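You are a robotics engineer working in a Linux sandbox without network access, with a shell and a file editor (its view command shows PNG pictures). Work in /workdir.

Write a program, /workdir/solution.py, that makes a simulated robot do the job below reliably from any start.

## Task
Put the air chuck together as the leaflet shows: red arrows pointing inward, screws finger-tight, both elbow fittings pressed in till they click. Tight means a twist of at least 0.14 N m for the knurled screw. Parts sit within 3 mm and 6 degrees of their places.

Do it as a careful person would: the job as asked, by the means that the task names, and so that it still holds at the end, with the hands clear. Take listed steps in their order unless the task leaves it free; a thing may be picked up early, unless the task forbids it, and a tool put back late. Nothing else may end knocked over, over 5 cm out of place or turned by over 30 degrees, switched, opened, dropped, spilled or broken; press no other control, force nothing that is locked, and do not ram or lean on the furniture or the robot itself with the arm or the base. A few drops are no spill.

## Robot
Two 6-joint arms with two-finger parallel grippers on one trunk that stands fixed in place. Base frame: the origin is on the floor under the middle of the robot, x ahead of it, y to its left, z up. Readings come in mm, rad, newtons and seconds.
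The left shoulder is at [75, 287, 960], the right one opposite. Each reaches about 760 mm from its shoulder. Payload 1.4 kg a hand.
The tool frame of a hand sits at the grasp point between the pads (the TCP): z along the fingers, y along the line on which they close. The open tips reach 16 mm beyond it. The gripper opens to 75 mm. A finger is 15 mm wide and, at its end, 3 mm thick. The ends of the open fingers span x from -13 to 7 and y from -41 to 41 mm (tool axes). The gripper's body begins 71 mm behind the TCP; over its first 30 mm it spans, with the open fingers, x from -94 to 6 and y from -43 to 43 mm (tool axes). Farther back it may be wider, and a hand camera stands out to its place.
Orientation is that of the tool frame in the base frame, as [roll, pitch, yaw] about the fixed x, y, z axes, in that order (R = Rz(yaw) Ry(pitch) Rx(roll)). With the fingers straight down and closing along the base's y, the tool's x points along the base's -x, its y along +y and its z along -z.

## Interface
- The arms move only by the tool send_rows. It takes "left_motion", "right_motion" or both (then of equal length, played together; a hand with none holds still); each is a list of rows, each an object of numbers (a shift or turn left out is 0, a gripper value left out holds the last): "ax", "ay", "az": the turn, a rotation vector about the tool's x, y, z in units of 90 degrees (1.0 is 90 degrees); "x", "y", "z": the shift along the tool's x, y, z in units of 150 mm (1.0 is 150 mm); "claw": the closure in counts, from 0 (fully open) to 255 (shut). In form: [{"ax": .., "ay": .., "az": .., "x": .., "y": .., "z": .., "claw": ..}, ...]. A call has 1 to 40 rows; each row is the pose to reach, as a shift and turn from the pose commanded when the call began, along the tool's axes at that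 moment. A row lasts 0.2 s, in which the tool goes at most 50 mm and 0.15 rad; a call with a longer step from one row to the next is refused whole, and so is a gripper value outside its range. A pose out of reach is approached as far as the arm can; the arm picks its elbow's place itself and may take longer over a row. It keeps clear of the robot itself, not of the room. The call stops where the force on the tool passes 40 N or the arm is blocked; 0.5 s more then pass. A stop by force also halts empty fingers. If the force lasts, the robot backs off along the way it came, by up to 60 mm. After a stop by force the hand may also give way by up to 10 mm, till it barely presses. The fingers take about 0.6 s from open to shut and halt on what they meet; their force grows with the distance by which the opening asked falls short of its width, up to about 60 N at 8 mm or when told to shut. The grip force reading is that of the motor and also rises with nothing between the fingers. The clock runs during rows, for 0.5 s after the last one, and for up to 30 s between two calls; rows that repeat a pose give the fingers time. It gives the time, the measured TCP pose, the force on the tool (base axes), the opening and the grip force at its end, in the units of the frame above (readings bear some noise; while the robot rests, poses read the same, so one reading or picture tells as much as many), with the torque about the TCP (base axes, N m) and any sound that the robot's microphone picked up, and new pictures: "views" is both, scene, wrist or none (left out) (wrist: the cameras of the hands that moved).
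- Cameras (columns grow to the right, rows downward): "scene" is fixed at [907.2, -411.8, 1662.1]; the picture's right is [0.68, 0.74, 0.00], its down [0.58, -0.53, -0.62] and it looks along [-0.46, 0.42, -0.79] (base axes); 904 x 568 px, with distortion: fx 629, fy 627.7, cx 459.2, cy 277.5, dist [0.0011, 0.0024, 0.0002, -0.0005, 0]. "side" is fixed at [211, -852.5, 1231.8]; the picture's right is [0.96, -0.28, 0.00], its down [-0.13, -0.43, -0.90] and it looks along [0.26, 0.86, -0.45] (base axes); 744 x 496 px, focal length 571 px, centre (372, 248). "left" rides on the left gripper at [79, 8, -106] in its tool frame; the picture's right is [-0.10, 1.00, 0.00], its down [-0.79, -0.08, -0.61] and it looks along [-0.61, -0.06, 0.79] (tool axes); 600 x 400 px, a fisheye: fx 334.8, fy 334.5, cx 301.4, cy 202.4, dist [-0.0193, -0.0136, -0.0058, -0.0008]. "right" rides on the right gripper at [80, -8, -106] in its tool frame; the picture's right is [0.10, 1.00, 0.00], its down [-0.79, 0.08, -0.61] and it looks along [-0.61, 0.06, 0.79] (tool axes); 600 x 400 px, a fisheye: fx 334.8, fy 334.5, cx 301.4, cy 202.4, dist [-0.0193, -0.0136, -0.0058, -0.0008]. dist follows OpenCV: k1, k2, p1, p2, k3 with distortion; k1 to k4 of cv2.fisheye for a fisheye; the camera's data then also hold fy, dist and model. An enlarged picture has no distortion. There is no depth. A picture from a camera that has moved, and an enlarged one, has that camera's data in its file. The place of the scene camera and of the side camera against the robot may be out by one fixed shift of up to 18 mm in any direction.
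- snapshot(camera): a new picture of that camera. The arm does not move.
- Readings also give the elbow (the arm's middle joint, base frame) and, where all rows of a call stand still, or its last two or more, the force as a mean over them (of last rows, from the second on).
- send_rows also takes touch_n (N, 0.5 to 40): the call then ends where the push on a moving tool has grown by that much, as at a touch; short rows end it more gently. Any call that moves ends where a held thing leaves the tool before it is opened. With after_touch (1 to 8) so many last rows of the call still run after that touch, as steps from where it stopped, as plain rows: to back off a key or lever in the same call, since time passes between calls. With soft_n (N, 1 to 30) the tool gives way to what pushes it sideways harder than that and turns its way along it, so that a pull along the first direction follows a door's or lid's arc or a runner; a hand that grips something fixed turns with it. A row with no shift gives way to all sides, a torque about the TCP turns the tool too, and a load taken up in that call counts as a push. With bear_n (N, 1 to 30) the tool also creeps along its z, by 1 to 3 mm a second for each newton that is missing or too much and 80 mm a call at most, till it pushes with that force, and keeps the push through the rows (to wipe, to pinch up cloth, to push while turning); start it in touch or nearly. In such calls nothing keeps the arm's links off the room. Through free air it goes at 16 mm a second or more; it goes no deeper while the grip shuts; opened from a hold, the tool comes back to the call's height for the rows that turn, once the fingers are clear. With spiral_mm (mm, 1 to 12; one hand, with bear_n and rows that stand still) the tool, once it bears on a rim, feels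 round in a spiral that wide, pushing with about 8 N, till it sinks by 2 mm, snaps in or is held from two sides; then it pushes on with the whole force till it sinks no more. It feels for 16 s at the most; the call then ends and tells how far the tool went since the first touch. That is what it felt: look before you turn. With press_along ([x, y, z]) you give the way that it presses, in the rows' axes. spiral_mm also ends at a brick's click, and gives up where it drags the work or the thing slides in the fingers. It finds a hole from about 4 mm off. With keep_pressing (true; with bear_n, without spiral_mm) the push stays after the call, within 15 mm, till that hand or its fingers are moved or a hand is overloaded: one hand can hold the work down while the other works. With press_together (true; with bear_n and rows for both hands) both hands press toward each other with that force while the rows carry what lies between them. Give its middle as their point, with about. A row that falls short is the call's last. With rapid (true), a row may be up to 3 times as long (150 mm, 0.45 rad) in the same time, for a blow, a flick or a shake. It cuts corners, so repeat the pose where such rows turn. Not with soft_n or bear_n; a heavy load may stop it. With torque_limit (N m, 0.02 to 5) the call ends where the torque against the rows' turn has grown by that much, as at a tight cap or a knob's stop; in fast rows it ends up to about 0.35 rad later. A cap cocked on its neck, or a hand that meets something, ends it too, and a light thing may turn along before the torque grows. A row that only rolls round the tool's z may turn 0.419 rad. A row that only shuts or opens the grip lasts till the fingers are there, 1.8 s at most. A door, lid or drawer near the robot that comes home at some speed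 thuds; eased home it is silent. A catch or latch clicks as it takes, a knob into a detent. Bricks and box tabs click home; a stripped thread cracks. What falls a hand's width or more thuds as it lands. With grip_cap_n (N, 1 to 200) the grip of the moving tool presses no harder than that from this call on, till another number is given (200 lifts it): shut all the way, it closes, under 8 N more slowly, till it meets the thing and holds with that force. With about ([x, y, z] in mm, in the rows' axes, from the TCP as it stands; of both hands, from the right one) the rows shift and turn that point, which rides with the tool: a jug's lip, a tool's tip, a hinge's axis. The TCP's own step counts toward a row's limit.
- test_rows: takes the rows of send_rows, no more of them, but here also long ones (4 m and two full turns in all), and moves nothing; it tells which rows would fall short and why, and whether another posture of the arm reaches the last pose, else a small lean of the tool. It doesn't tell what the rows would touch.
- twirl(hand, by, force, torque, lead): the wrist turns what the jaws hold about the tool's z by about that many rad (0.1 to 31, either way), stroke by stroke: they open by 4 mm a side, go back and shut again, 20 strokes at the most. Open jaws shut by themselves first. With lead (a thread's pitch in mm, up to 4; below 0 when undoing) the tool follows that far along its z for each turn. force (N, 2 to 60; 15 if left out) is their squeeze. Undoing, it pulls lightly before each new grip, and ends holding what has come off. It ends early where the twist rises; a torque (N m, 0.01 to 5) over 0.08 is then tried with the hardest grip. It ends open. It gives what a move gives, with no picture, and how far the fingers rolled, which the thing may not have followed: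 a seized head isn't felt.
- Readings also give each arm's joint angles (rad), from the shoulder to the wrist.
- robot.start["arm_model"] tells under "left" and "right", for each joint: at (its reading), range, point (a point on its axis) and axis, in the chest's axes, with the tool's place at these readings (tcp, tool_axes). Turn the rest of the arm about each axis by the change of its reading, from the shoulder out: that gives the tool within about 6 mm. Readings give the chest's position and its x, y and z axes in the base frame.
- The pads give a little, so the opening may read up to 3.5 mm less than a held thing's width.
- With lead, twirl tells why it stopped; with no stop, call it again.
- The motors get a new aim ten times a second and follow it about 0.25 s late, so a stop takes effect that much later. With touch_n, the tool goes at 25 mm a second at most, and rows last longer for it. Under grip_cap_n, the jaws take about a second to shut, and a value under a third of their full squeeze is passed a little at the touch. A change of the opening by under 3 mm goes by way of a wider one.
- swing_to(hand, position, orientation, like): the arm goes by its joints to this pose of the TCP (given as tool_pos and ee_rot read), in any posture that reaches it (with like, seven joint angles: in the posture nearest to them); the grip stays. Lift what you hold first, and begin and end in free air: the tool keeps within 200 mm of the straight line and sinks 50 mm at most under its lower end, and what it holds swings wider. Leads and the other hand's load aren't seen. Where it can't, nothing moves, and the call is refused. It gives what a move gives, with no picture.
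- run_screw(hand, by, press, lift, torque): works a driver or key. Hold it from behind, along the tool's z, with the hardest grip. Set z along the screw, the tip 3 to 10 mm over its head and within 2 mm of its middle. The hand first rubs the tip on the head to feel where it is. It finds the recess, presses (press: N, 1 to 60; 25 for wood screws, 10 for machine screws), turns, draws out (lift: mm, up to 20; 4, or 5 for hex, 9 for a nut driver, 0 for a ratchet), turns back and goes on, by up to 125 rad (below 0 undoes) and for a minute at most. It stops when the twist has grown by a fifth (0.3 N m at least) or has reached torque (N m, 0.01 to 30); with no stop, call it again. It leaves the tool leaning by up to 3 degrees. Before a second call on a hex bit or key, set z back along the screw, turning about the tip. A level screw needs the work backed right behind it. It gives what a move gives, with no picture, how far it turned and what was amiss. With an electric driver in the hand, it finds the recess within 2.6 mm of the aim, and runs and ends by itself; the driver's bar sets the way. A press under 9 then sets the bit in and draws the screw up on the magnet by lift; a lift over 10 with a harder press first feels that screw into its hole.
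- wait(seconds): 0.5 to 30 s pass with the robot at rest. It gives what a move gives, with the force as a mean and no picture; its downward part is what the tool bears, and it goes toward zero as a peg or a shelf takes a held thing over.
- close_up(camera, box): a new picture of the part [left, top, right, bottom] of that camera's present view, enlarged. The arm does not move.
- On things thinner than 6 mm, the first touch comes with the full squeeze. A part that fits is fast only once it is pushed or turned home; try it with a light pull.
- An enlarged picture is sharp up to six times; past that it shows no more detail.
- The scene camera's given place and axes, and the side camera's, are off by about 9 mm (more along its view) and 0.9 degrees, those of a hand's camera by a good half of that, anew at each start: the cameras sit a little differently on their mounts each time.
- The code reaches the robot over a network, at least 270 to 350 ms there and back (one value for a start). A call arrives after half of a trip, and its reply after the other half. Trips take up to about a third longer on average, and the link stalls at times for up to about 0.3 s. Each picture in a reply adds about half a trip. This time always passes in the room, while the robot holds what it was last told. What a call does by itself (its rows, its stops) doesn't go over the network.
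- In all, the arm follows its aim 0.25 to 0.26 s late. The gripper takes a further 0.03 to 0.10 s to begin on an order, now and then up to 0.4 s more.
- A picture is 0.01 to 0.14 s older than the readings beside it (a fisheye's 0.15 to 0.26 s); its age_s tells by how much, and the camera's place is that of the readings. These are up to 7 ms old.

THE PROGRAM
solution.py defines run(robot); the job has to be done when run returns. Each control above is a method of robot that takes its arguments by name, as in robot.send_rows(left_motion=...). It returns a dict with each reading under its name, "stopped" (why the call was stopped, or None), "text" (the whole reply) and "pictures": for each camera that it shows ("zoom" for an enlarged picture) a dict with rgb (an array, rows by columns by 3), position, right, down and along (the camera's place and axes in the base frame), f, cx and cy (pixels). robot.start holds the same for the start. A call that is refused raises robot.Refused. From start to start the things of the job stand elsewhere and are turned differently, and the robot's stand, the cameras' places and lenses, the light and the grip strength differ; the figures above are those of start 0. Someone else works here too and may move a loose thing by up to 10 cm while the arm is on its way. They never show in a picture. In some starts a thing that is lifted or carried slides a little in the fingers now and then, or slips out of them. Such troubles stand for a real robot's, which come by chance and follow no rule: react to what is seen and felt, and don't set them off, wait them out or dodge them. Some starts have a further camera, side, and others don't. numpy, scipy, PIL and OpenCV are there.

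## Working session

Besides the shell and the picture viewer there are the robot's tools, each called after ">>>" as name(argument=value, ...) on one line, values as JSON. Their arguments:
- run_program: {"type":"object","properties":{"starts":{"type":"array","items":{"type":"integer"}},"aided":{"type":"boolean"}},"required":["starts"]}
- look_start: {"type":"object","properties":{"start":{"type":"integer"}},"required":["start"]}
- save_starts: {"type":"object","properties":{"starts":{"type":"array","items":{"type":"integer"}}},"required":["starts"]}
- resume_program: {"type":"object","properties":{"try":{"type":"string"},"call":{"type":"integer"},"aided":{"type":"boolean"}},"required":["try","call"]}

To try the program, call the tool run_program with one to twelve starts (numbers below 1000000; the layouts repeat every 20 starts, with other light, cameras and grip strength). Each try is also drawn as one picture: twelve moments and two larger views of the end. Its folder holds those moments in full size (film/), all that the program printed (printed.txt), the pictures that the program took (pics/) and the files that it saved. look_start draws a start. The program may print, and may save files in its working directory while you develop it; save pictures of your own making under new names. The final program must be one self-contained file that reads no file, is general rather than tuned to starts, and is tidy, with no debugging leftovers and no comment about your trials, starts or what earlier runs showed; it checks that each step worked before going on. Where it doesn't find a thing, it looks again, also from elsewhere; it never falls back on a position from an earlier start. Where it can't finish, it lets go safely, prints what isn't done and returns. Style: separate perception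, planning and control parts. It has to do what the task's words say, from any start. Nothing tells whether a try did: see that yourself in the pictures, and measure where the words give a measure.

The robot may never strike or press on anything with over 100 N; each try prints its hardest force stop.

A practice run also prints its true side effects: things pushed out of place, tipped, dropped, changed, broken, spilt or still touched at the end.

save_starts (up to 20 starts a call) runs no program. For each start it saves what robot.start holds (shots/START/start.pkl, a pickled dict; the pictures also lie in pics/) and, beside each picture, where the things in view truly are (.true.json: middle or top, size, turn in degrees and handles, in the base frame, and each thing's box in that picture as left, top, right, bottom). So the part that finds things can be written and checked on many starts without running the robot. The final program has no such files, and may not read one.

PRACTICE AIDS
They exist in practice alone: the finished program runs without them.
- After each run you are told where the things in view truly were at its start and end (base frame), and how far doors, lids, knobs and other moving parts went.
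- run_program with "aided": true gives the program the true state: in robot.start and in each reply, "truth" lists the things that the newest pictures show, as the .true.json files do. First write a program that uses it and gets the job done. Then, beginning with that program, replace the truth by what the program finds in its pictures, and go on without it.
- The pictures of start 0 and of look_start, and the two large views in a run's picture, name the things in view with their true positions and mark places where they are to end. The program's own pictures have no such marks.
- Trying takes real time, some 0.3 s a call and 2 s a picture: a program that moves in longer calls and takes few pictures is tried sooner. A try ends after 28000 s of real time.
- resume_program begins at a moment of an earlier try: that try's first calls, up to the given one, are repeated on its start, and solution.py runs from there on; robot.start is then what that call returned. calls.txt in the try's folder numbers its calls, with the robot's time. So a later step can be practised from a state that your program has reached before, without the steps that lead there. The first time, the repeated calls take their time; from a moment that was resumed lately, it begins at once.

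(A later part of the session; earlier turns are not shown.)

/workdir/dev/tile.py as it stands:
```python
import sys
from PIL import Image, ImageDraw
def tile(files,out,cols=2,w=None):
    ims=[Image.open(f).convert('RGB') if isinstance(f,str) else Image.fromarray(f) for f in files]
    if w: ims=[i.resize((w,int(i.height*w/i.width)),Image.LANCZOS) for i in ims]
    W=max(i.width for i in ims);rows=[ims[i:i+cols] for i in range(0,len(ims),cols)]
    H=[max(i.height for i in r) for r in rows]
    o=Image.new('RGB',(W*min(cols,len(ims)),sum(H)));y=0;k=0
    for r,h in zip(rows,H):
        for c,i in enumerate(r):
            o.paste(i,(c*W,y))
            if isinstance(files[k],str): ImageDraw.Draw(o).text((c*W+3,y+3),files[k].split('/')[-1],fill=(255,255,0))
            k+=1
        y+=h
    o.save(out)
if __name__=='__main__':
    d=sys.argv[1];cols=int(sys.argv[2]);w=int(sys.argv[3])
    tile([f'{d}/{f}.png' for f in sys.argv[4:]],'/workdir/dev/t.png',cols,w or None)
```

```bash
cd /workdir && cat src/h_handle.py src/h_screw.py
```

```text
# ======================================================================================
# Handling: taking a part up, bringing it over its seat, and setting it in
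# ======================================================================================


class Handler:
    def __init__(self, cell):
        self.cell = cell

    def look_at(self, hand, thing, span):
        """Measures a loose thing anew with the hand's own camera."""
        shape = thing.kind.shape
        view = self.cell.view(hand, ring_of_points(thing.middle, shape.radius + span + 4, (-12, 12)))
        others = [level_solid(thing.ground - 1)] + self.cell.solids(thing)
        fit = refine(view, thing.kind, thing.T, others, span, 10 if span > 4 else 0, 3, 2 if thing.astray else 0.7)
        say(' look', thing.kind.name, 'share %.2f' % fit.share, fit.count, 'moved', fit.T[:3, 3] - thing.T[:3, 3], 'yaw %.1f' % yaw_of(fit.T))  #DBG
        shot('look', view, [(shape, fit.T)], others)  #DBG
        if fit.share < 0.5:
            self.cell.miss(thing)
            raise Failure(f'the {thing.kind.name} is not where it was')
        turn = norm(rotvec(fit.T @ inv(thing.T))) / DEG
        thing.update(fit, view.camera[:3, 3])
        if turn > 20:
            raise Failure(f'the {thing.kind.name} lies turned')

    def take(self, thing, move):
        """Grips a loose thing and lifts it."""
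        cell, kind, hold, grip = self.cell, thing.kind, move.grip.hold, move.grip.T
        hand, opening = cell.hand(move.grip.side), hold.width + 2 * move.start.spare
        thing.T = planned = move.start.T

        def tool(lift=0.0):
            level = pose(thing.T[:3, 3], yawed(yaw_of(thing.T @ inv(planned))) @ planned[:3, :3])
            return shifted(level @ grip, UP * lift)

        cell.travel(hand, tool(55), min(opening + 20, 75))
        self.look_at(hand, thing, 8)
        hand.move(tool(25), opening)
        for tries in range(4):
            hand.move(tool(), pace=0.2, free=not thing.astray)
            too_high = hand.T[2, 3] - tool()[2, 3]
            self.look_at(hand, thing, 3)
            off = hand.T[:3, :3].T @ (tool()[:3, 3] - hand.T[:3, 3])
            say(' grasp off', off, rotvec(inv(hand.T) @ tool()) / DEG)  #DBG
            if norm(off) < 2.0:
                break
            if tries and min(too_high, hand.T[2, 3] - tool()[2, 3]) > 3.5:
                tips = apply(hand.T, [(1, side * (hand.width / 2 + 2), 14) for side in (1, -1)])
                thing.bumps += [(Post(), pose(tip)) for tip in tips]
                raise Failure(f'something is in the way beside the {kind.name}')
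            if tries < 3:
                hand.rise(6)
        hand.set_jaws(0, kind.squeeze)
        say(' gripped', hand.width)  #DBG
        if not hold.spans(hand.width):
            thing.astray = True
            cell.miss(thing)
            raise Failure(f'the {kind.name} is not in the fingers')
        cell.loose.remove(thing)
        seen = inv(hand.T) @ thing.T
        square = turned(inv(grip), [0, rotvec(seen @ grip)[1], 0], hold.tip)
        hand.load = Thing(kind, shifted(square, (apply(seen, hold.point) - hold.tip) * [1, 0, 1]))
        hand.rise(32)

    def set_down(self, hand, T, spare, rest=None):
        """Stands the carried part on the bench in the pose T, from which it may topple into the pose rest."""
        rest = T if rest is None else rest
        self.cell.travel(hand, shifted(T, UP * 16) @ inv(hand.load.T))
        hand.move(shifted(T, UP * 3) @ inv(hand.load.T), pace=0.15)
        hand.press(hand.load.middle, 1.2, 0.8 * bool(hand.load.kind.proud), (T - hand.carried)[:3, 3] * UP)
        say(' set down', untwist(inv(T) @ hand.carried) * [1, 1, 1, 57, 57, 57])  #DBG
        hand.relax()
        self.let_go(hand, shifted(rest, (hand.carried - T)[:3, 3] * [1, 1, 0]), spare, 35)

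    def both_views(self, hand, centre, radius):
        """Views of the carried part by its own camera and, if it finds the chuck from somewhere, by the other."""
        cell, watcher, eyes = self.cell, hand.other, []
        views = [cell.register(hand, centre, radius)]
        for tries in range(3):
            try:
                if tries:
                    cell.watch(watcher, hand.load.kind.shape, hand.carried, hand.camera[:3, 3], eyes)
                eyes.append(watcher.camera[:3, 3])
                return views + [cell.register(watcher, centre, radius)]
            except NotSeen:
                continue
        return views

    def measure(self, hand):
        """Measures the carried part against the chuck."""
        cell, load = self.cell, hand.load
        centre = apply(hand.carried, load.kind.shape.middle)
        radius = max(load.kind.shape.radius + 14, 55)
        views = self.both_views(hand, centre - UP * 8, radius)
        for view in views:
            view.blockers = hand.solids[:1] + hand.other.solids[:1]
        prior = prior_about(hand.carried, hand.T @ pose(FINGERTIP), [2, 0.5, 2], [3, 3, 3] if load.kind.big else [1, 3, 1])
        starts = [hand.carried]
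        fit = fit_shape(views, load.kind.shape, hand.carried, prior, 2.5, cell.solids())
        if fit.share < 0.65:
            starts = [shifted(turned(hand.carried, hand.T[:3, 1] * a * DEG, apply(hand.T, FINGERTIP)), hand.T[:3, :3] @ d)
                      for a in (-8, 0, 8) for d in ((0, 0, 0), (3, 0, 0), (-3, 0, 0), (0, 0, 3), (0, 0, -3))]
            fits = [fit_shape(views, load.kind.shape, hand.carried, prior / 4, 3, cell.solids(), T) for T in starts]
            fit = max([fit, *fits], key=lambda f: f.share)
        say(' measure share %.2f' % fit.share, fit.count, 'change', untwist(inv(hand.carried) @ fit.T) * [1, 1, 1, 57, 57, 57])  #DBG
        for view in views:  #DBG
            shot('measure', view, [(load.kind.shape, fit.T), view.chuck], cell.solids()[1:])  #DBG
        if fit.share < 0.4:
            raise Failure(f'the {load.kind.name} is not seen in the fingers')
        load.T = inv(hand.T) @ fit.T

    def landing(self, hand, foot, height):
        """Where a point of the tool comes down to this height if the shoulder alone moves; and the Jacobian."""
        point = apply(hand.T, foot)
        J = hand.linkage.jacobian(hand.q + hand.model.values[:6], point)[:3]
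        return point + J[:, 1] * (height - point[2]) / J[2, 1], J - np.outer(J[:, 1], J[2] / J[2, 1]), J

    def approach(self, hand, mouth, gap=5.0):
        """Brings the part gap mm over the pose mouth, on the line along which the shoulder alone lowers it."""
        for _ in range(3):
            J = hand.linkage.jacobian(hand.joints(mouth @ inv(hand.load.T)), mouth[:3, 3])[:3, 1]
            over = shifted(mouth, J / J[2] * gap)
            if hand.carried[2, 3] < over[2, 3] + 5:
                hand.rise(over[2, 3] + 8 - hand.carried[2, 3])
            hand.move(over @ inv(hand.load.T), pace=0.2)
            off, turn = self.errors(hand, mouth)
            say(' approach off', off, 'turn', turn, 'height %.1f' % (hand.carried[2, 3] - mouth[2, 3]))  #DBG
            if norm(off) < 3 and norm(turn) < 1.5 and hand.carried[2, 3] > mouth[2, 3] + 1.2:
                return

    def errors(self, hand, mouth):
        """By how much the part would miss the pose mouth: level shift (mm) and turn (degrees)."""
        aim = apply(mouth, hand.load.kind.foot)
        return (aim - self.landing(hand, hand.foot, aim[2])[0])[:2], rotvec(mouth @ inv(hand.carried)) / DEG

    def trim(self, hand, mouth, play=0.7):
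        """Turns two wrist joints a little, till the part would come down on the pose mouth."""
        for _ in range(4):
            off = self.errors(hand, mouth)[0]
            say('  trim off', off)  #DBG
            if norm(off) < play:
                return
            J = self.landing(hand, hand.foot, mouth[2, 3])[1][:2, 3:5]
            step = np.linalg.solve(J.T @ J + 100 * np.eye(2), J.T @ off)
            step[np.abs(step) * np.linalg.norm(J, axis=0) < play / 2] = 0
            hand.nudge(np.r_[0, 0, 0, step, 0])

    def land(self, hand, height):
        """Lowers the part to this height with the shoulder alone."""
        J = self.landing(hand, hand.foot, height)[2]
        hand.nudge(np.eye(6)[1] * (height - hand.carried[2, 3]) / J[2, 1], free=False)

    def enter(self, hand, mouth):
        """Sways the part on the rim of its seat; returns whether it has sunk in."""
        for sway in (0.4, 1.0, 1.8):
            off = hand.short_of(mouth)
            hand.press(hand.foot, 1.8, sway, [*off[:2], min(off[2], 0)])
            say(' swayed', -hand.short_of(mouth) @ mouth[:3, :3], rotvec(inv(mouth) @ hand.carried) / DEG)  #DBG
            if hand.short_of(mouth)[2] > 2.2:
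                return True
        return False

    def bed(self, hand, goal):
        """Pushes a part that has entered its seat down to the pose goal; returns whether it is there."""
        for force in (1.5, 2.5, 4.0):
            off = hand.short_of(goal)
            hand.press(hand.foot, force, 0.3 * force, [*off[:2], min(off[2], 0)])
            say(' bedded', apply(inv(goal), hand.carried[:3, 3]), rotvec(inv(goal) @ hand.carried) / DEG)  #DBG
            if hand.short_of(goal)[2] > -1.5:
                break
        return hand.short_of(goal)[2] > -2

    def snug(self, hand, goal, way):
        """Pushes a bedded part along a level way, against the wall that lies just beyond the pose goal."""
        for force in (1.5, 2.5, 4.0):
            missing = max(hand.short_of(goal) @ way, 0)
            hand.press(hand.foot, 0.7, shift=way * (missing + 2.5), aside=way * force)
            say(' snug', apply(inv(goal), hand.carried[:3, 3]), rotvec(inv(goal) @ hand.carried) / DEG)  #DBG
            if hand.short_of(goal) @ way < 0:
                return

    def stations(self, hand, seat, hold):
        """The pose in which the part enters its seat, and that in which it is let go, with the fingers over the chuck.

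        A part that is held at one side leans, so that its far side is down already.
        """
        kind, goal = hand.load.kind, seat
        short = max(hold.short + hold.point[2] - apply(inv(hand.load.T), hold.tip)[2], 0) if hold.short else 0
        if kind is RING:
            far = apply(seat, -hold.point * [1, 1, 0])
            goal, short = turned(seat, np.cross(unit(seat[:3, 3] - far), UP) * short / (2 * norm(hold.point[:2])), far), 0
        return shifted(goal, UP * kind.depth - seat[:3, :3] @ hold.snug), shifted(goal, UP * short)

    def insert(self, hand, seat, hold):
        """Sets the carried part into its seat, as far as the fingers let it go without force."""
        cell, kind, snug = self.cell, hand.load.kind, seat[:3, :3] @ hold.snug
        rim = cell.level(0) if kind is SPRING else seat[2, 3] + kind.depth
        over = shifted(self.stations(hand, seat, hold)[0], UP * (rim - seat[2, 3] - kind.depth + 16))
        cell.travel(hand, over @ inv(hand.load.T))
        cell.watch(hand.other, kind.shape, hand.carried, hand.camera[:3, 3])
        for _ in range(4):
            self.measure(hand)
            mouth, goal = self.stations(hand, seat, hold)
            self.approach(hand, mouth)
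            if kind is SPRING:
                cell.register(hand, apply(hand.carried, (0, 0, 45)), 70)
            else:
                self.measure(hand)
            self.trim(hand, mouth)
            self.land(hand, mouth[2, 3] - 1.5)
            say(' landed', -hand.short_of(mouth) @ mouth[:3, :3], rotvec(inv(goal) @ hand.carried) / DEG)  #DBG
            done = self.enter(hand, mouth) and self.bed(hand, shifted(goal, UP * kind.proud - snug))
            if done and snug.any():
                self.snug(hand, goal, unit(snug))
            hand.relax()
            if done:
                return
            hand.rise(over[2, 3] - hand.carried[2, 3])
        raise Failure(f'the {kind.name} does not go in')

    def click_in(self, hand):
        """Pushes a fitting that stands in its port harder and harder, till it clicks."""
        hand.heard = ''
        for force in (12, 15, 19, 24):
            reply = hand.press(hand.foot, force)
            say(' click?', force, apply(inv(self.cell.body), hand.carried[:3, 3]), reply[hand.side + '_force'], hand.heard)  #DBG
            hand.load.fast = 'snap' in hand.heard or 'click' in hand.heard
            hand.relax()
            if hand.load.fast:
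                return

    def let_go(self, hand, T, spare, rise):
        """Leaves the part in the pose T: opens the fingers by spare mm a side and lifts them off."""
        thing, hand.load = hand.load, None
        thing.T, thing.handed = T, True
        self.cell.loose.append(thing)
        hand.relax()
        hand.set_jaws(hand.width + 1 + 2 * spare)
        hand.rise(rise)

    def withdraw(self, hand):
        """Brings a hand up and out of trouble, with the part that it holds."""
        if hand.adrift:
            hand.anchor()
        if hand.shut and not hand.load:
            hand.set_jaws(hand.width + 9)
        lowest = min(apply(hand.T, FINGERTIP)[2], hand.carried[2, 3] if hand.load else np.inf)
        if lowest < self.cell.level(35):
            hand.rise(min(self.cell.level(40) - lowest, 70))

    def inspect(self, hand, thing):
        """Measures a thing at its seat from two sides; if it is out of place, then as it lies."""
        cell, kind = self.cell, thing.kind
        views, others = cell.sights(hand, thing), cell.solids(thing)
        starts = [shifted(thing.T, UP * z) for z in np.arange(0, kind.depth + 2, 2.5)]
        if kind is SLIDE:
            starts += [thing.T @ flat(x, 0, 0, yaw) for x in (0, -4, -8) for yaw in (0, 180)]
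        fit = max((fit_part(views, kind, T, spread(2, 3), 2.5, others) for T in starts), key=lambda f: f.share)
        say(' INSPECT', kind.name, len(views), 'share %.2f' % fit.share, fit.count, untwist(inv(thing.T) @ fit.T) * [1, 1, 1, 57, 57, 57])  #DBG
        for view in views:  #DBG
            shot('inspect', view, [(kind.shape, fit.T), view.chuck], others[1:])  #DBG
        if fit.share < 0.55:
            cell.miss(thing)
            raise Failure(f'the {kind.name} is not seen at its seat')
        return fit.T


class Screwing:
    """Runs a knurled screw that stands in its hole down with the fingers, stroke by stroke, till it is tight."""

    HOLD, OPEN = Hold((0, 0, 23), 0, 20), 29
    TIGHT = 0.18

    def __init__(self, cell, screw):
        self.cell, self.screw, self.T = cell, screw, screw.T
        strokes = plan_strokes(cell.models, self.HOLD, self.T, cell.solids(screw))
        say('strokes', strokes)  #DBG
        if strokes is None:
            raise Failure('there is no room to turn the screw')
        side, tilt, self.first, self.last = strokes
        self.hand, self.grip = cell.hand(side), grip_pose(self.HOLD, tilt)

    def tool(self, heading):
        return pose(self.T[:3, 3], yawed(heading)) @ self.grip

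    def arc(self, heading):
        """Joint angles round the screw, from where the hand is to this heading."""
        now = heading_of(self.hand.T)
        headings = np.linspace(now, heading, int(abs(heading - now) / 5) + 2)[1:]
        return [within_limits(self.hand.joints(self.tool(h))) for h in headings]

    def height(self):
        """How far the screw stands above its seat; None if it does not show."""
        cell, shape = self.cell, SCREW.shape
        try:
            view = cell.register(self.hand, apply(self.T, (0, 0, 15)), 55, [(shape, self.T)])
        except NotSeen:
            return None
        fits = [fit_shape(view, shape, shifted(self.T, UP * z), spread([0.3, 0.3, 3], 1), 2.5, cell.solids(self.screw))
                for z in (0, 3, 6)]
        fit = max(fits, key=lambda f: f.share)
        say('  screw at %.2f' % fit.share, apply(inv(self.T), fit.T[:3, 3]))  #DBG
        if fit.share < 0.65: shot('screw', view, [(shape, fit.T), view.chuck])  #DBG
        return fit.T[2, 3] - self.T[2, 3] if fit.share > 0.5 else None

    def turn(self, start, end, pace, **options):
        """Grips the head and turns it between two headings; returns the twist read, or None if stopped."""
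        hand = self.hand
        hand.poise(self.tool(start))
        hand.set_jaws(0)
        try:
            twist = hand.wring(self.arc(end), 2.0, pace, **options)
        except Stopped:
            twist = None
        say(' turn', start, '%.0f' % heading_of(hand.T), 'width', hand.width, 'twist', twist, apply(hand.T, FINGERTIP) - apply(self.T, self.HOLD.point))  #DBG
        hand.relax()
        hand.set_jaws(self.OPEN)
        return twist

    def is_tight(self):
        """Compares the twist of a short turn of the head with that of the same turn with open fingers."""
        hand, start = self.hand, (self.first + self.last) / 2 + 10
        hand.follow(self.arc(start))
        idle = hand.wring(self.arc(start - 20), 0.0, 0.2)
        hand.follow(self.arc(start))
        twist = self.turn(start, start - 20, 0.2)
        say(' proof', idle, twist)  #DBG
        return twist is not None and twist - idle > self.TIGHT

    def run_down(self):
        cell, hand = self.cell, self.hand
        cell.park(hand.other)
        cell.travel(hand, shifted(self.tool(self.first), UP * 22), self.OPEN)
        hand.move(self.tool(self.first), pace=0.2)
        stopped = False
        for _ in range(26):
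            height = self.height()
            self.screw.fast |= height is not None and height < SCREW.proud - 3
            if stopped if height is None else height < (0.7 if stopped else 0.15):
                if self.is_tight():
                    self.screw.fast = True
                    hand.rise(25)
                    return
                hand.follow(self.arc(self.first))
            stopped = self.turn(self.first, self.last, 0.7, torque_limit=0.18) is None
            hand.follow(self.arc(self.first))
        raise Failure('the screw does not get tight')
```

```bash
cd /workdir && cat src/i_job.py; cat dev/h.py dev/x10.py dev/build.py dev/p1.py dev/f1.py dev/C.py dev/k1.py
```

```text
# ======================================================================================
# The job
# ======================================================================================

# The leaflet's steps, in stages of parts that stay in sight together: each with its seat in the chuck body's frame.
STAGES = [[(SPRING, flat(*at, -49)) for at in Body.POCKETS],
          [(PISTON, flat(0, 0, -29))],
          [(SLIDE, flat(0, 0, 0, yaw) @ flat(41.3, 0, -12.7)) for yaw in (90, -90)] + [(RING, flat(0, 0, Body.STEP))],
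          [(COVER, flat(0, 0, 0))],
          [(SCREW, flat(*at, -7)) for at in Body.SCREW_HOLES],
          [(BLOCK, flat(0, 0, 0, yaw) @ flat(42, 0, 5)) for yaw in (0, 90, -90, 180)]
          + [(ELBOW, flat(*at, Body.MANIFOLD)) for at in Body.PORTS]]


class Seat:
    """The place of one part in the chuck, and the thing that has been fitted there."""

    def __init__(self, cell, kind, place):
        self.cell, self.kind, self.place, self.thing = cell, kind, place, None

    @property
    def T(self):
        return self.cell.body @ self.place

    def holds(self, T, slack=1.0):
        """Whether a part in the pose T is in this seat; a screw need only stand in its hole."""
        off, turn = self.kind.misfit(T, self.T)
        if self.kind is SCREW:
            off[2] -= np.clip(off[2], 0, self.kind.proud)
        return norm(off) < 2.2 * slack and turn < 4.8 * slack


class Job:
    """Fills the seats in the leaflet's order. setbacks are the grips that have gone wrong for the present seat."""

    def __init__(self, cell):
        self.cell, self.finder, self.handler = cell, Finder(cell), Handler(cell)
        self.stages = [[Seat(cell, *seat) for seat in stage] for stage in STAGES]
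        self.hand, self.move, self.setbacks = cell.left, None, []

    # ---- choosing

    def pick(self, seat):
        """The loose part for a seat: one that is in it already, else one that has been moved, else the nearest."""
        return min(self.finder.find(seat.kind),
                   key=lambda thing: (not seat.holds(thing.T), not thing.astray, not thing.handed, abs(thing.T[1, 3])))

    def spot(self, kind):
        """A free place on the bench before the chuck."""
        return np.array([self.cell.body[0, 3] - 150 - max(kind.shape.radius, 35), 0, self.cell.level(Body.BENCH)])

    def stops(self, thing):
        """The ways in which a part can be put down there, to be gripped anew."""
        cell, kind = self.cell, thing.kind
        solids = cell.solids(thing) + [level_solid(cell.level(Body.BENCH)), (Slab(999, 110), pose((0, 0, cell.level(TRAY))))]
        poses = [flat(0, 0, 0, yaw) for yaw in range(0, kind.period or 1, 15) if not (kind.big or kind.proud)]
        if thing.tumbled:
            poses += [flat(0, 0, 0, yaw) @ T for T in kind.tumbles for yaw in range(0, 360, 30)]
        return [Place(kind, shifted(T, self.spot(kind)), solids, 30) for T in poses]

    def plan(self, thing, seat):
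        """The next move that takes a thing toward a seat."""
        cell, kind = self.cell, thing.kind
        grips = all_grips(cell.models, kind, range(-122, 233, 6) if thing.tumbled else range(-20 * thing.astray, 57, 4))
        for grip in grips:
            grip.cost += 0.25 * sum(map(grip.resembles, self.setbacks))
        near = cell.solids(thing) + [level_solid(thing.ground)] + thing.bumps
        goal = Place(kind, seat.T, cell.solids(thing), kind.depth + (55 if kind is SPRING else 14), seat=True)
        for solids in [near + [cell.trays_round(*thing.solid)]] * thing.astray + [near]:
            for most in (3,) if thing.tumbled else (0, 1, 2)[not thing.handed:]:
                start = Place(kind, thing.T, solids, 30)
                move = plan_route(kind, grips, start, goal, self.stops(thing), most, 18 * thing.tumbled)
                if move:
                    g = move.grip; say('PLAN', kind.name, g.side, move.last, 'tilt %.0f hd %.0f %.0f' % (g.tilt, heading_of(move.start.T @ g.T), heading_of(move.end.T @ g.T)), g.hold.point, g.hold.width, 'spare %.1f %.1f' % (move.start.spare, move.end.spare), 'up', move.start.T[:3, 2].round(1), move.arrival[:3, 2].round(1))  #DBG
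                    return move
        checkpoint(cell, 'nogrip%d' % _N['calls'])  #DBG
        cell.miss(thing)
        raise Failure(f'no grip takes the {kind.name} to its seat')

    # ---- single steps

    def deliver(self):
        """Takes the carried part to the end of the present move and leaves it there."""
        hand, end, kind = self.hand, self.move.end, self.hand.load.kind
        if self.move.last:
            self.handler.insert(hand, end.T, self.move.grip.hold)
            if kind is ELBOW:
                self.handler.click_in(hand)
            self.handler.let_go(hand, end.T, end.spare, kind.depth + (50 if kind is SPRING else 25))
        else:
            self.handler.set_down(hand, self.move.arrival, end.spare, end.T)

    def put_aside(self):
        """Puts the carried part back where it was taken or, if that was in the chuck, on the bench."""
        T, kind = self.move.start.T, self.hand.load.kind
        if clearance(T[None, :3, 3], [(BODY, self.cell.body)]) < 22:
            T = flat(*self.spot(kind) - UP * kind.points[:, 2].min(), yaw_of(self.hand.carried))
        self.handler.set_down(self.hand, T, self.move.start.spare)

    def secure(self, thing, seat):
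        """Checks a part that should be in its seat, and runs it down if it is a screw."""
        cell = self.cell
        thing.T = seat.T
        T = self.handler.inspect(self.hand, thing)
        if not seat.holds(T, 2 if thing.fast else 1):
            thing.T, thing.astray = T, True
            raise (Hopeless if thing.fast else Failure)(f'the {thing.kind.name} is not in its place')
        if thing.kind is SCREW:
            Screwing(cell, thing).run_down()
        cell.loose.remove(thing)
        cell.fitted.append(thing)
        seat.thing = thing

    def advance(self, seat):
        """Takes the next step toward filling a seat; returns whether it is filled."""
        if not self.hand.load:
            thing = self.pick(seat)
            if seat.holds(thing.T):
                self.secure(thing, seat)
                return True
            self.move = self.plan(thing, seat)
            self.hand = self.cell.hand(self.move.grip.side)
            self.handler.take(thing, self.move)
        self.deliver()
        return False

    def prepare(self):
        self.cell.calibrate()
        self.finder.survey(self.cell.left, KINDS[:4])
        self.finder.survey(self.cell.right, KINDS[4:])
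        return True

    # ---- going on after a failure

    def free_hands(self):
        """Takes note of a part that has left the fingers, and brings both hands up."""
        hand = self.hand
        if hand.load and not self.move.grip.hold.spans(hand.width):
            say('LOST', hand.load.kind.name, hand.carried[:3, 3], hand.width, hand.heard)  #DBG
            lost = Thing(hand.load.kind, hand.carried)
            lost.astray, hand.load = True, None
            self.cell.missing.append(lost)
        for hand in self.cell.hands:
            self.handler.withdraw(hand)

    def recover(self):
        self.free_hands()
        if self.hand.load and self.setbacks.count(self.move.grip) > 1:
            self.put_aside()
        while self.cell.missing:
            self.finder.trace(self.cell.missing[-1])
            self.cell.missing.pop()

    def persist(self, step, tries):
        """Repeats a step till it returns true, and sets things right after each failure."""
        failure, self.move, self.setbacks = None, None, []
        for _ in range(tries):
            try:
                if failure:
                    self.recover()
                failure = None
                if step():
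                    return
            except Hopeless:
                raise
            except (Failure, np.linalg.LinAlgError) as error:
                say('FAILURE', error)  #DBG
                failure = error
                self.setbacks += [self.move.grip] if self.move else []
        raise Hopeless(failure or 'a part takes too many moves')

    # ---- the whole

    def fill(self, seat):
        """Fills a seat, or checks it again if it has been filled; returns whether a part had to be moved."""
        say('=== SEAT', seat.kind.name, seat.place[:3, 3], 'again' if seat.thing else '')  #DBG
        if seat.thing:
            self.cell.fitted.remove(seat.thing)
            self.cell.loose.append(seat.thing)
            seat.thing = None
        self.persist(lambda: self.advance(seat), 18)
        checkpoint(self.cell, 'n%d' % len(self.cell.fitted))  #DBG
        return self.move is not None

    def assemble(self, stage):
        """Fills a stage's seats, and looks again at each part that a later move may have disturbed."""
        waiting = list(stage)
        for _ in range(4 * len(stage)):
            seat = waiting.pop(0)
            if self.fill(seat):
                waiting += [other for other in stage if other.thing and other not in (seat, *waiting) and not other.thing.fast]
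            if not waiting:
                return
        raise Hopeless('parts keep leaving their seats')

    def finish(self):
        """Leaves nothing in the fingers and takes both hands away."""
        self.free_hands()
        if self.hand.load:
            self.put_aside()
        for hand in self.cell.hands:
            self.cell.park(hand)

    def run(self):
        try:
            self.persist(self.prepare, 3)
            for stage in self.stages:
                self.assemble(stage)
        except Hopeless as reason:
            print(f'Stopped: {reason}.')
        for _ in range(3):
            try:
                self.finish()
                break
            except Failure as reason:
                print(f'The hands are not clear yet: {reason}.')
        missing = [seat.kind.name for stage in self.stages for seat in stage if not seat.thing]
        print('Not fitted: ' + ', '.join(missing) + '.' if missing else 'The chuck is assembled.')


def run(robot):
    Job(Cell(robot)).run()


# ---- development harness (not part of the final program)
import pickle,traceback,base64,zlib,time as _time,os
np.set_printoptions(precision=2,suppress=True,linewidth=220)
_f=open('log.txt','w');_N=dict(calls=0,t=0,pic=0,t0=_time.time());VIEWS=[];TRACE=[]
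def say(*a,sep=' '): print('[%d %.0f]'%(_N['calls'],_N['t']),*a,sep=sep,file=_f,flush=True)
class Counted:
    def __init__(s,r): s.r=r;s.start=r.start;s.Refused=r.Refused
    def __getattr__(s,k):
        if k.startswith('__'): raise AttributeError(k)
        def call(**kw):
            if _time.time()-_N['t0']>LIMIT: raise RuntimeError('real time is up')
            _N['calls']+=1;r=getattr(s.r,k)(**kw);_N['t']=r.get('t',_N['t'])
            odd=[l for l in r.get('text','').splitlines() if not l.startswith(('t:','left_','right_','chest ','left joints','right joints'))]
            if odd and k not in('close_up','snapshot'): say('TEXT',str(odd).replace('; the commanded pose is now the measured one',''))
            return r
        return call
def shot(tag,view,items,others=()):
    _N['pic']+=1;im=np.ascontiguousarray(np.clip((view.rgb/255.)**.75*255,0,255).astype('u1'))
    for it,col in zip(items,[(255,0,255),(0,255,0)]+[(0,255,255),(255,255,0)]*20):
        P,D,W=visible_edges(view,*it,[i for i in items if i is not it]+list(others))
        for u in view.project(apply(it[1],P)): cv2.circle(im,(int(u[0]*16),int(u[1]*16)),13,col,-1,cv2.LINE_AA,4)
    cv2.imwrite('s%03d.jpg'%_N['pic'],im[...,::-1],[cv2.IMWRITE_JPEG_QUALITY,85]);say('   shot',_N['pic'],tag)
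    pk=lambda L:[(type(s).__name__,getattr(s,'width',None),T) for s,T in L]
    VIEWS.append(dict(n=_N['pic'],tag=tag,jpg=cv2.imencode('.jpg',view.rgb,[cv2.IMWRITE_JPEG_QUALITY,95])[1].tobytes(),f=view.f,centre=view.centre,camera=view.camera,blockers=pk(view.blockers),items=pk(items),others=pk(others)))
_HK=('q','aim','leads','way','fix','width','shut','adrift','reading')
def _th(t): return t and (t.kind.name,{k:v for k,v in vars(t).items() if k not in('kind','bumps')})
def _un(t):
    if not t: return None
    o=Thing([k for k in KINDS if k.name==t[0]][0],None);vars(o).update(t[1]);return o
def checkpoint(cell,name):
    s=dict(calls=_N['calls'],cell={k:v for k,v in vars(cell).items() if k not in('left','right','hands','loose','fitted','missing')},missing=[_th(t) for t in cell.missing],loose=[_th(t) for t in cell.loose],fitted=[_th(t) for t in cell.fitted],
        hands=[dict({k:getattr(h,k) for k in _HK},lens=h.lens,frame=h.frame,mount=h.model.nominal_mount,values=h.model.values,load=_th(h.load)) for h in cell.hands])
    pickle.dump(s,open('cp_%s.pkl'%name,'wb'));say('CHECKPOINT',name,'real %.0f cpu %.0f'%(_time.time()-_N['t0'],_time.process_time()))
def restore(robot):
    global CPNAME
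    L={k:pickle.loads(zlib.decompress(base64.b64decode(v))) for k,v in STATE.items()}
    CPNAME=min(L,key=lambda k:sum(norm(d['q']-np.delete(robot.start[side+'_joint angles'],2)) for side,d in zip(('left','right'),L[k]['hands'])))
    s=L[CPNAME];cell=Cell.__new__(Cell);vars(cell).update(s['cell']);_N['calls']=s['calls'];hs=[]
    for side,d in zip(('left','right'),s['hands']):
        h=Hand.__new__(Hand);h.robot,h.side=robot,side;h.model=ArmModel(side,d['mount']);h.model.values=d['values'];h.linkage=h.model.linkage;h.lens,h.frame=d['lens'],d['frame']
        for k in _HK: setattr(h,k,d[k])
        h.load=_un(d['load']);h.heard='';hs.append(h)
    cell.left,cell.right=cell.hands=tuple(hs);hs[0].other,hs[1].other=hs[1],hs[0]
    cell.missing=[_un(t) for t in s['missing']];cell.loose=[_un(t) for t in s['loose']];cell.fitted=[_un(t) for t in s['fitted']];return cell
def run(robot):
    robot=Counted(robot)
    try: exp(restore(robot) if STATE else Cell(robot))
    except Exception: say(traceback.format_exc());print(traceback.format_exc().splitlines()[-1])
    pickle.dump(TRACE,open('trace.pkl','wb'));pickle.dump(VIEWS,open('views.pkl','wb'))
LAYOUTS={0: [619, 408, 595, -257, 642, 214], 1: [587, 424, 606, -246, 633, 262], 2: [640, 416, 633, -264, 624, 209], 3: [689, 373, 638, -250, 622, 204], 4: [613, 404, 615, -223, 612, 224], 5: [553, 417, 604, -233, 609, 217], 6: [675, 409, 611, -258, 637, 213], 7: [674, 404, 629, -220, 630, 245], 8: [589, 405, 646, -252, 623, 211], 9: [587, 417, 651, -244, 653, 227], 10: [597, 391, 630, -225, 624, 209], 11: [638, 426, 633, -235, 646, 230], 12: [687, 386, 605, -275, 668, 195], 13: [628, 386, 627, -221, 628, 216], 14: [640, 403, 594, -254, 598, 235], 15: [621, 396, 601, -244, 569, 233], 16: [644, 387, 651, -253, 628, 203], 17: [660, 390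, 644, -252, 616, 214], 18: [637, 396, 619, -281, 620, 225], 19: [658, 384, 623, -247, 641, 221]}
def which(cell):
    def cost(v): return sum(min([norm(t.T[:2,3]-cell.body[:2,3]+[565,0]-v[2*i:2*i+2]) for t in cell.loose if t.kind is k]+[50]) for i,k in enumerate((PISTON,COVER,RING)))
    return min(LAYOUTS,key=lambda k:cost(LAYOUTS[k]))
def snap_state(cell): return dict(body=cell.body,loose=[_th(t) for t in cell.loose],fitted=[_th(t) for t in cell.fitted])
def job_of(cell):
    J=Job(cell)
    for st in J.stages:
        for seat in st: seat.thing=next((t for t in cell.fitted if t.kind is seat.kind and seat.holds(t.T)),None)
    return J
DROPS={}
_take=Handler.take
def _take_and_drop(self,thing,move):
    _take(self,thing,move);L=DROPS.get(thing.kind.name)
    u=L.pop(0) if L else None
    if u is None: return
    hand=self.cell.hand(move.grip.side)
    def drop():
        say('FORCED DROP',thing.kind.name,u,hand.carried[:3,3]);hand.play([hand.aim]*4,min(hand.width+14,75),grip_cap_n=200);hand.play([hand.aim]*3,0);raise Stopped('the held thing left the tool')
    if u==0: drop()
    def follow(path,*a,**k):
        del hand.follow;hand.follow(path[:max(int(len(path)*u),1)],*a,**k);drop()
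    hand.follow=follow
Handler.take=_take_and_drop
LIMIT=3000
def exp(cell):
    J=Job(cell);J.stages=J.stages[:4];prep=J.prepare
    def prepare():
        prep();w=which(cell)
        DROPS.update({0:dict(spring=[0]),1:dict(spring=[None,.5]),2:dict(spring=[1]),3:dict(piston=[.55]),4:dict(piston=[1]),5:dict(slide=[0,None,.6]),6:dict(slide=[None,1]),
            7:dict(ring=[.5]),8:dict(ring=[1]),9:dict(cover=[.6]),10:dict(cover=[1],slide=[.8])}.get(w,{}))
        say('DROPS',w,DROPS)
        if w in(11,1):
            h=cell.left
            try: h.follow([h.linkage.inverse(pose((420,-20,960),tool_turn(0,10)))]);h.other.follow([h.other.linkage.inverse(pose((420,-130,960),tool_turn(0,10)))])
            except Failure as e: say('test',e,h.adrift,h.other.adrift)
            for h in cell.hands:
                if h.adrift:
                    q=h.q.copy();h.anchor();say('anchored',(h.q-q)*1e3);h.play([h.aim]*3);say('after',(h.q-q)*1e3)
            for h in cell.hands[::-1]: cell.park(h);say('parked',(h.q-h.joints(cell.lookout(h)))*1e3)
        return True
    J.prepare=prepare;J.run()
"""build.py [files] [cp=runs/X/cp_name.pkl] | final"""
import sys,glob,base64,zlib,pickle
src=''.join(open(f).read() for f in sorted(glob.glob('/workdir/src/*.py')));state={}
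if sys.argv[1:]==['final']: src=''.join(l for l in src.splitlines(True) if not l.rstrip().endswith('#DBG'))
else:
    src+=open('/workdir/dev/h.py').read()
    for f in sys.argv[1:]:
        if f.startswith('cp='):
            raw=open(f[3:],'rb').read();state[f[3:]]=base64.b64encode(zlib.compress(raw)).decode();print(f,'resume at call',pickle.loads(raw)['calls'])
        else: src+='\n'+open(f).read()
    src+='\nSTATE=%r\n'%state
open('/workdir/solution.py','w').write(src);compile(src,'solution.py','exec');print(len(src.splitlines()),'lines')
from S import *
say=lambda *a,**k:print(*a,end=' ')
st=pickle.load(open('/workdir/shots/0/start.pkl','rb'))
M={s:ArmModel(s,inv(read_pose(st,s))@camera_pose(st['pictures'][s])) for s in('left','right')}
B=flat(564,1,804);body=[(Body(),B)]
G=dict(spring=[flat(*p,-49) for p in Body.POCKETS],piston=[flat(0,0,-29)],slide=[flat(0,41,-12.7,90),flat(0,-41,-12.7,-90)],ring=[flat(0,0,-6)],cover=[flat(0,0,0)],
 screw=[flat(*p,-7) for p in Body.SCREW_HOLES],block=[flat(0,0,0,a)@flat(42,0,5) for a in(0,90,180,270)],elbow=[flat(*p,-30) for p in Body.PORTS])
for start in map(int,sys.argv[1:]):
    tr=json.load(open(f'/workdir/shots/{start}/pics/000_scene.true.json'))['things'];loose=[]
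    for t in tr:
        k=[k for k in KINDS if k.name==t['name'].split()[-1]]
        if k: loose.append(Thing(k[0],flat(*t['centre'][:2],t['foot_top_z'][0],t['yaw']+(90 if k[0] is COVER else 0))))
    bl=[t for t in loose if t.kind is BLOCK]
    for i in(1.1,2.2): loose.append(Thing(ELBOW,shifted(bl[-1].T,(bl[-1].T-bl[-2].T)[:3,3]*i)))
    fitted=[]
    for k in(SPRING,PISTON,SLIDE,RING,COVER,SCREW,BLOCK,ELBOW):
        grips=all_grips(M,k,range(0,57,4))
        for g in G[k.name]:
            th=[t for t in loose if t.kind is k][0];loose.remove(th);T=th.T
            for leg in range(3):
                t0=time.time();near=[t.solid for t in loose]+body+fitted
                spots=[] if k in(SCREW,ELBOW) or k.big else [Place(k,flat(385,0,740,a),near+[level_solid(740),(Slab(999,110),flat(0,0,758))],30) for a in range(0,k.period or 1,15)]
                m=plan_route(grips,Place(k,T,near+[level_solid(max(T[2,3],758 if k is SCREW else 0))],30),Place(k,B@g,near,k.depth+(55 if k is SPRING else 14),True),spots,2)
                if not m: print(k.name,g[:2,3],'NONE');break
                gr=m.grip;print(k.name,g[:2,3].round(),gr.side,m.last,'tilt %.0f hd %.0f %.0f'%(180-tilt_of(gr.T),heading_of(m.start.T@gr.T),heading_of(m.end.T@gr.T)),gr.hold.point.round(),gr.hold.width,'spare %.1f %.1f'%(m.start.spare,m.end.spare),'room %.2f %.2f'%(gr.model.room(m.start.T@gr.T),gr.model.room(m.end.T@gr.T)),'%.1fs'%(time.time()-t0))
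                T=m.end.T
                if m.last: break
            if k is SCREW: t0=time.time();print('  strokes',plan_strokes(M,Hold((0,0,23),0,20),B@g,near),'%.1f'%(time.time()-t0))
            fitted.append((k.shape,B@g))
from C import *
import S
S._N=dict(calls=0);S.checkpoint=checkpoint
cell=cell_of('025_start125/cp_nogrip236.pkl');J=Job(cell);thing=[t for t in cell.loose if t.astray][0];print(thing.T,thing.ground)
kind=SLIDE;grips=all_grips(cell.models,kind,range(-44,245,6))
P=Place(kind,thing.T,cell.solids(thing)+[level_solid(thing.ground)],30)
def ok(P): return [(g.side[0],g.hold.heading,int(g.hold.point[0]),g.tilt,round(c,1)) for g in grips for c in [P.stance(g)[0]] if np.isfinite(c) and g.hold.width>20]
t=time.time();print('start',ok(P),time.time()-t)
for P in J.stops(thing)[24::3]: print(P.poses[0][:3,2],P.poses[0][:3,0],[o[:2]+o[3:] for o in ok(P) if o[0]=='l'][::1][:1],[o[:2]+o[3:] for o in ok(P) if o[0]=='l'][-1:])
from S import *
def checkpoint(*a): pass
def _un(t):
    if not t: return None
    o=Thing([k for k in KINDS if k.name==t[0]][0],None);vars(o).update(t[1]);return o
def cell_of(path):
    s=pickle.load(open('/workdir/runs/'+path,'rb'));cell=Cell.__new__(Cell);vars(cell).update(s['cell']);hs=[]
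    for side,d in zip(('left','right'),s['hands']):
        h=Hand.__new__(Hand);h.side=side;h.model=ArmModel(side,d['mount']);h.model.values=d['values'];h.linkage=h.model.linkage
        for k,v in d.items():
            if k not in('mount','values','load'): setattr(h,k,v)
        h.load=_un(d['load']);hs.append(h)
    cell.left,cell.right=cell.hands=tuple(hs);hs[0].other,hs[1].other=hs[1],hs[0]
    cell.missing=[];cell.loose=[_un(t) for t in s['loose']];cell.fitted=[_un(t) for t in s['fitted']];return cell
from S import *
import re
def _un(t):
    o=Thing([k for k in KINDS if k.name==t[0]][0],None);vars(o).update(t[1]);return o
ims=[]
for st in sys.argv[1:]:
    run='023_start'+st;log=open(f'../runs/{run}/log.txt').read().splitlines()
    for i,l in enumerate(log):
        if 'LOST' in l:
            kind=[k for k in KINDS if k.name==l.split()[3]][0];at=np.array(re.findall(r'-?\d+\.?\d*',l.split('[')[2])[:3],float)
            cp=next(m.split()[3] for m in log[i:] if 'CHECKPOINT lost' in m);s=pickle.load(open(f'../runs/{run}/cp_{cp}.pkl','rb'))
            cell=Cell.__new__(Cell);cell.body=s['cell']['body'];cell.loose=[_un(t) for t in s['loose']];cell.fitted=[_un(t) for t in s['fitted']]
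            ns=[int(m.split()[3]) for m in log[i:i+70] if 'shot' in m and 'lost' in m]
            for v in views(run,None,ns) if ns and kind is SLIDE else []:
                t=time.time();fits=Finder(cell).candidates(v,kind,np.repeat(at[:2],2)+[-70,70,-70,70])
                print(st,v.n,kind.name,at,'%.1fs'%(time.time()-t),*['| %.2f %s %s'%(f.share,apply(f.T,kind.shape.middle).round(),f.T[:3,2]) for f in fits[:3]])
                ims.append(draw(v,[(kind.shape,f.T) for f in fits[:2]],1,cell.solids(),14))
F=[]
for k,im in enumerate(ims): cv2.imwrite('/tmp/k%d.png'%k,im[...,::-1]);F.append('/tmp/k%d.png'%k)
tile(F,'t.png',4,420)
```

```bash
cd /workdir/dev && cat S.py ed.py L && sed -i 's/m=plan_route(grips,/m=plan_route(k,grips,/' p1.py && timeout 500 python p1.py 0
```

```text
"""loads all src parts into this namespace, plus drawing helpers"""
import sys,glob,pickle,time,json,os
sys.path.insert(0,'/workdir/dev')
for _f in sorted(glob.glob('/workdir/src/*.py')): exec(compile(open(_f).read(),_f,'exec'))
from tile import tile
np.set_printoptions(precision=2,suppress=True,linewidth=200)
def say(*a,**k): print(*a,end=" ")
def shot(*a): pass
TRACE=[]
def bright(rgb,g=.7): return np.clip((rgb/255.)**g*255,0,255).astype('u1')
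def draw(view,items,s=1,others=(),size=10,cols=[(0,255,0),(255,0,255),(0,255,255),(255,255,0)]):
    im=cv2.resize(bright(view.rgb),None,fx=s,fy=s,interpolation=cv2.INTER_CUBIC)
    for it,col in zip(items,cols*9):
        shape,T=it
        P,D,W=visible_edges(view,shape,T,[i for i in items if i is not it]+list(others))
        for u in view.project(apply(T,P)):
            u=(u+.5)*s-.5;cv2.circle(im,(int(u[0]*16),int(u[1]*16)),size,col,-1,cv2.LINE_AA,4)
    return im
def load(run,tag=None):
    L=pickle.load(open(f'/workdir/runs/{run}/log.pkl','rb'))
    L=[e for e in L if tag is None or e['tag'].startswith(tag)]
    for e in L:
        if 'pic' in e: e['pic']['rgb']=cv2.imdecode(np.frombuffer(e['pic']['rgb'],np.uint8),-1)
    return L
def _mk(L):
    out=[]
    for n,w,T in L:
        if n=='Group': s=BODY
        elif n=='Gripper': s=Gripper(w)
        else: s=globals()[n]()
        out.append((s,T))
    return out
def views(run,tag=None,ns=None):
    out=[]
    for e in pickle.load(open(f'/workdir/runs/{run}/views.pkl','rb')):
        if (tag and e['tag']!=tag) or (ns and e['n'] not in ns): continue
        v=View(dict(rgb=cv2.imdecode(np.frombuffer(e['jpg'],np.uint8),-1),f=e['f'],cx=e['centre'][0]+.5,cy=e['centre'][1]+.5),e['camera'],_mk(e['blockers']))
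        v.items,v.others,v.n=_mk(e['items']),_mk(e['others']),e['n'];out.append(v)
    return out
def sub(f,*pairs):
    s=open('/workdir/src/'+f).read()
    for a,b in zip(pairs[::2],pairs[1::2]):
        assert s.count(a)==1,(f,a,s.count(a))
        s=s.replace(a,b)
    open('/workdir/src/'+f,'w').write(s)
def cut(f,a,b,new):
    s=open('/workdir/src/'+f).read();i=s.index(a);j=s.index(b,i+1) if b else len(s);open('/workdir/src/'+f,'w').write(s[:i]+new+s[j:])
#!/bin/bash
# L run [from-pattern] [extra exclude] ; N=lines
sed -n "/${2:-CHECKPOINT survey}/,\$p" /workdir/runs/$1/log.txt | grep -Ev "TEXT \['stops so far: [0-9]+, the hardest at [0-9]+ N'\]|${KEEP:-follow|nudge|shot|route cost|watch from}|^ |^Trace|^<run|^\$${3:+|$3}" | sed -E "s/ +/ /g; s/\[ /[/g; s/^\[([0-9]+) [0-9]+\]/\1/; s/'stops so far: [0-9]+, the hardest at [0-9]+ N', //; s/the force on the tool passed its limit at/force/; s/ \(the readings are from after the stop\)//; s/; the commanded pose is now the measured one//" | cut -c1-${W:-170} | head -${N:-60}
route cost 1.17 spring [28.  0.] left True tilt 44 hd -40 -10 [ 0.  0. 13.] 16 spare 7.0 7.0 room 0.62 0.56 2.1s
route cost 2.59 spring [-14.  24.] left False tilt 8 hd -0 -0 [ 0.  0. 13.] 16 spare 7.0 7.0 room 0.95 0.73 3.9s
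route cost 1.79 spring [-14.  24.] right True tilt 44 hd -0 90 [ 0.  0. 13.] 16 spare 7.0 2.7 room 0.83 0.15 3.4s
route cost 1.86 spring [-14. -24.] left True tilt 44 hd 50 -90 [ 0.  0. 13.] 16 spare 7.0 2.7 room 0.61 0.16 3.1s
route cost 1.00 piston [0. 0.] left True tilt 40 hd 4 -10 [ 0.  0. 10.] 46 spare 7.0 5.5 room 0.81 0.61 1.6s
route cost 3.08 slide [ 0. 41.] left False tilt 8 hd -86 15 [0. 2. 6.] 52 spare 7.0 7.0 room 0.81 0.73 22.5s
route cost 2.11 slide [ 0. 41.] left True tilt 44 hd -75 -90 [-12.   0.   6.] 16 spare 7.0 4.0 room 0.82 0.13 1.4s
route cost 2.54 slide [  0. -41.] left True tilt 52 hd -4 -90 [-12.   0.   6.] 16 spare 7.0 7.0 room 0.34 0.13 28.1s
route cost 3.59 ring [0. 0.] left True tilt 36 hd -0 -0 [-3. 74.  1.] 5 spare 7.0 7.0 room 0.60 0.70 7.8s
route cost 2.04 cover [0. 0.] right True tilt 28 hd -11 -0 [  0. -48.   4.] 55 spare 7.0 7.0 room 0.75 0.29 7.6s
route cost 1.98 screw [42. 42.] right True tilt 48 hd -30 30 [ 0.  0. 22.] 20 spare 7.0 7.0 room 0.61 0.42 2.4s
  strokes ('left', 52, 30, -80) 1.3
route cost 1.70 screw [ 42. -42.] right True tilt 36 hd -0 20 [ 0.  0. 22.] 20 spare 7.0 7.0 room 0.57 0.32 2.5s
  strokes ('right', 52, 80, -30) 0.9
route cost 1.52 screw [-42.  42.] right True tilt 32 hd -0 30 [ 0.  0. 22.] 20 spare 7.0 7.0 room 0.67 0.42 2.9s
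  strokes ('left', 40, 45, -105) 1.7
route cost 1.27 screw [-42. -42.] right True tilt 24 hd -0 10 [ 0.  0. 22.] 20 spare 7.0 7.0 room 0.93 0.48 2.8s
  strokes ('right', 40, 105, -45) 1.4
route cost 1.74 block [42.  0.] right True tilt 44 hd 3 -0 [ 0.  0. 11.] 12 spare 7.0 7.0 room 0.26 0.28 0.5s
route cost 1.78 block [ 0. 42.] right True tilt 40 hd 87 -0 [ 0.  0. 11.] 24 spare 7.0 7.0 room 0.41 0.19 0.5s
route cost 1.25 block [-42.   0.] right True tilt 28 hd 3 -0 [ 0.  0. 11.] 12 spare 7.0 7.0 room 0.49 0.35 0.7s
route cost 1.48 block [ -0. -42.] right True tilt 32 hd -93 -0 [ 0.  0. 11.] 24 spare 7.0 7.0 room 0.31 0.40 0.5s
route cost 0.90 elbow [-106.   25.] right True tilt 24 hd -3 -0 [0. 0. 9.] 14 spare 7.0 7.0 room 0.61 0.57 0.8s
route cost 0.84 elbow [-106.  -25.] right True tilt 16 hd -3 -0 [0. 0. 9.] 14 spare 7.0 7.0 room 0.85 0.60 0.8s
```

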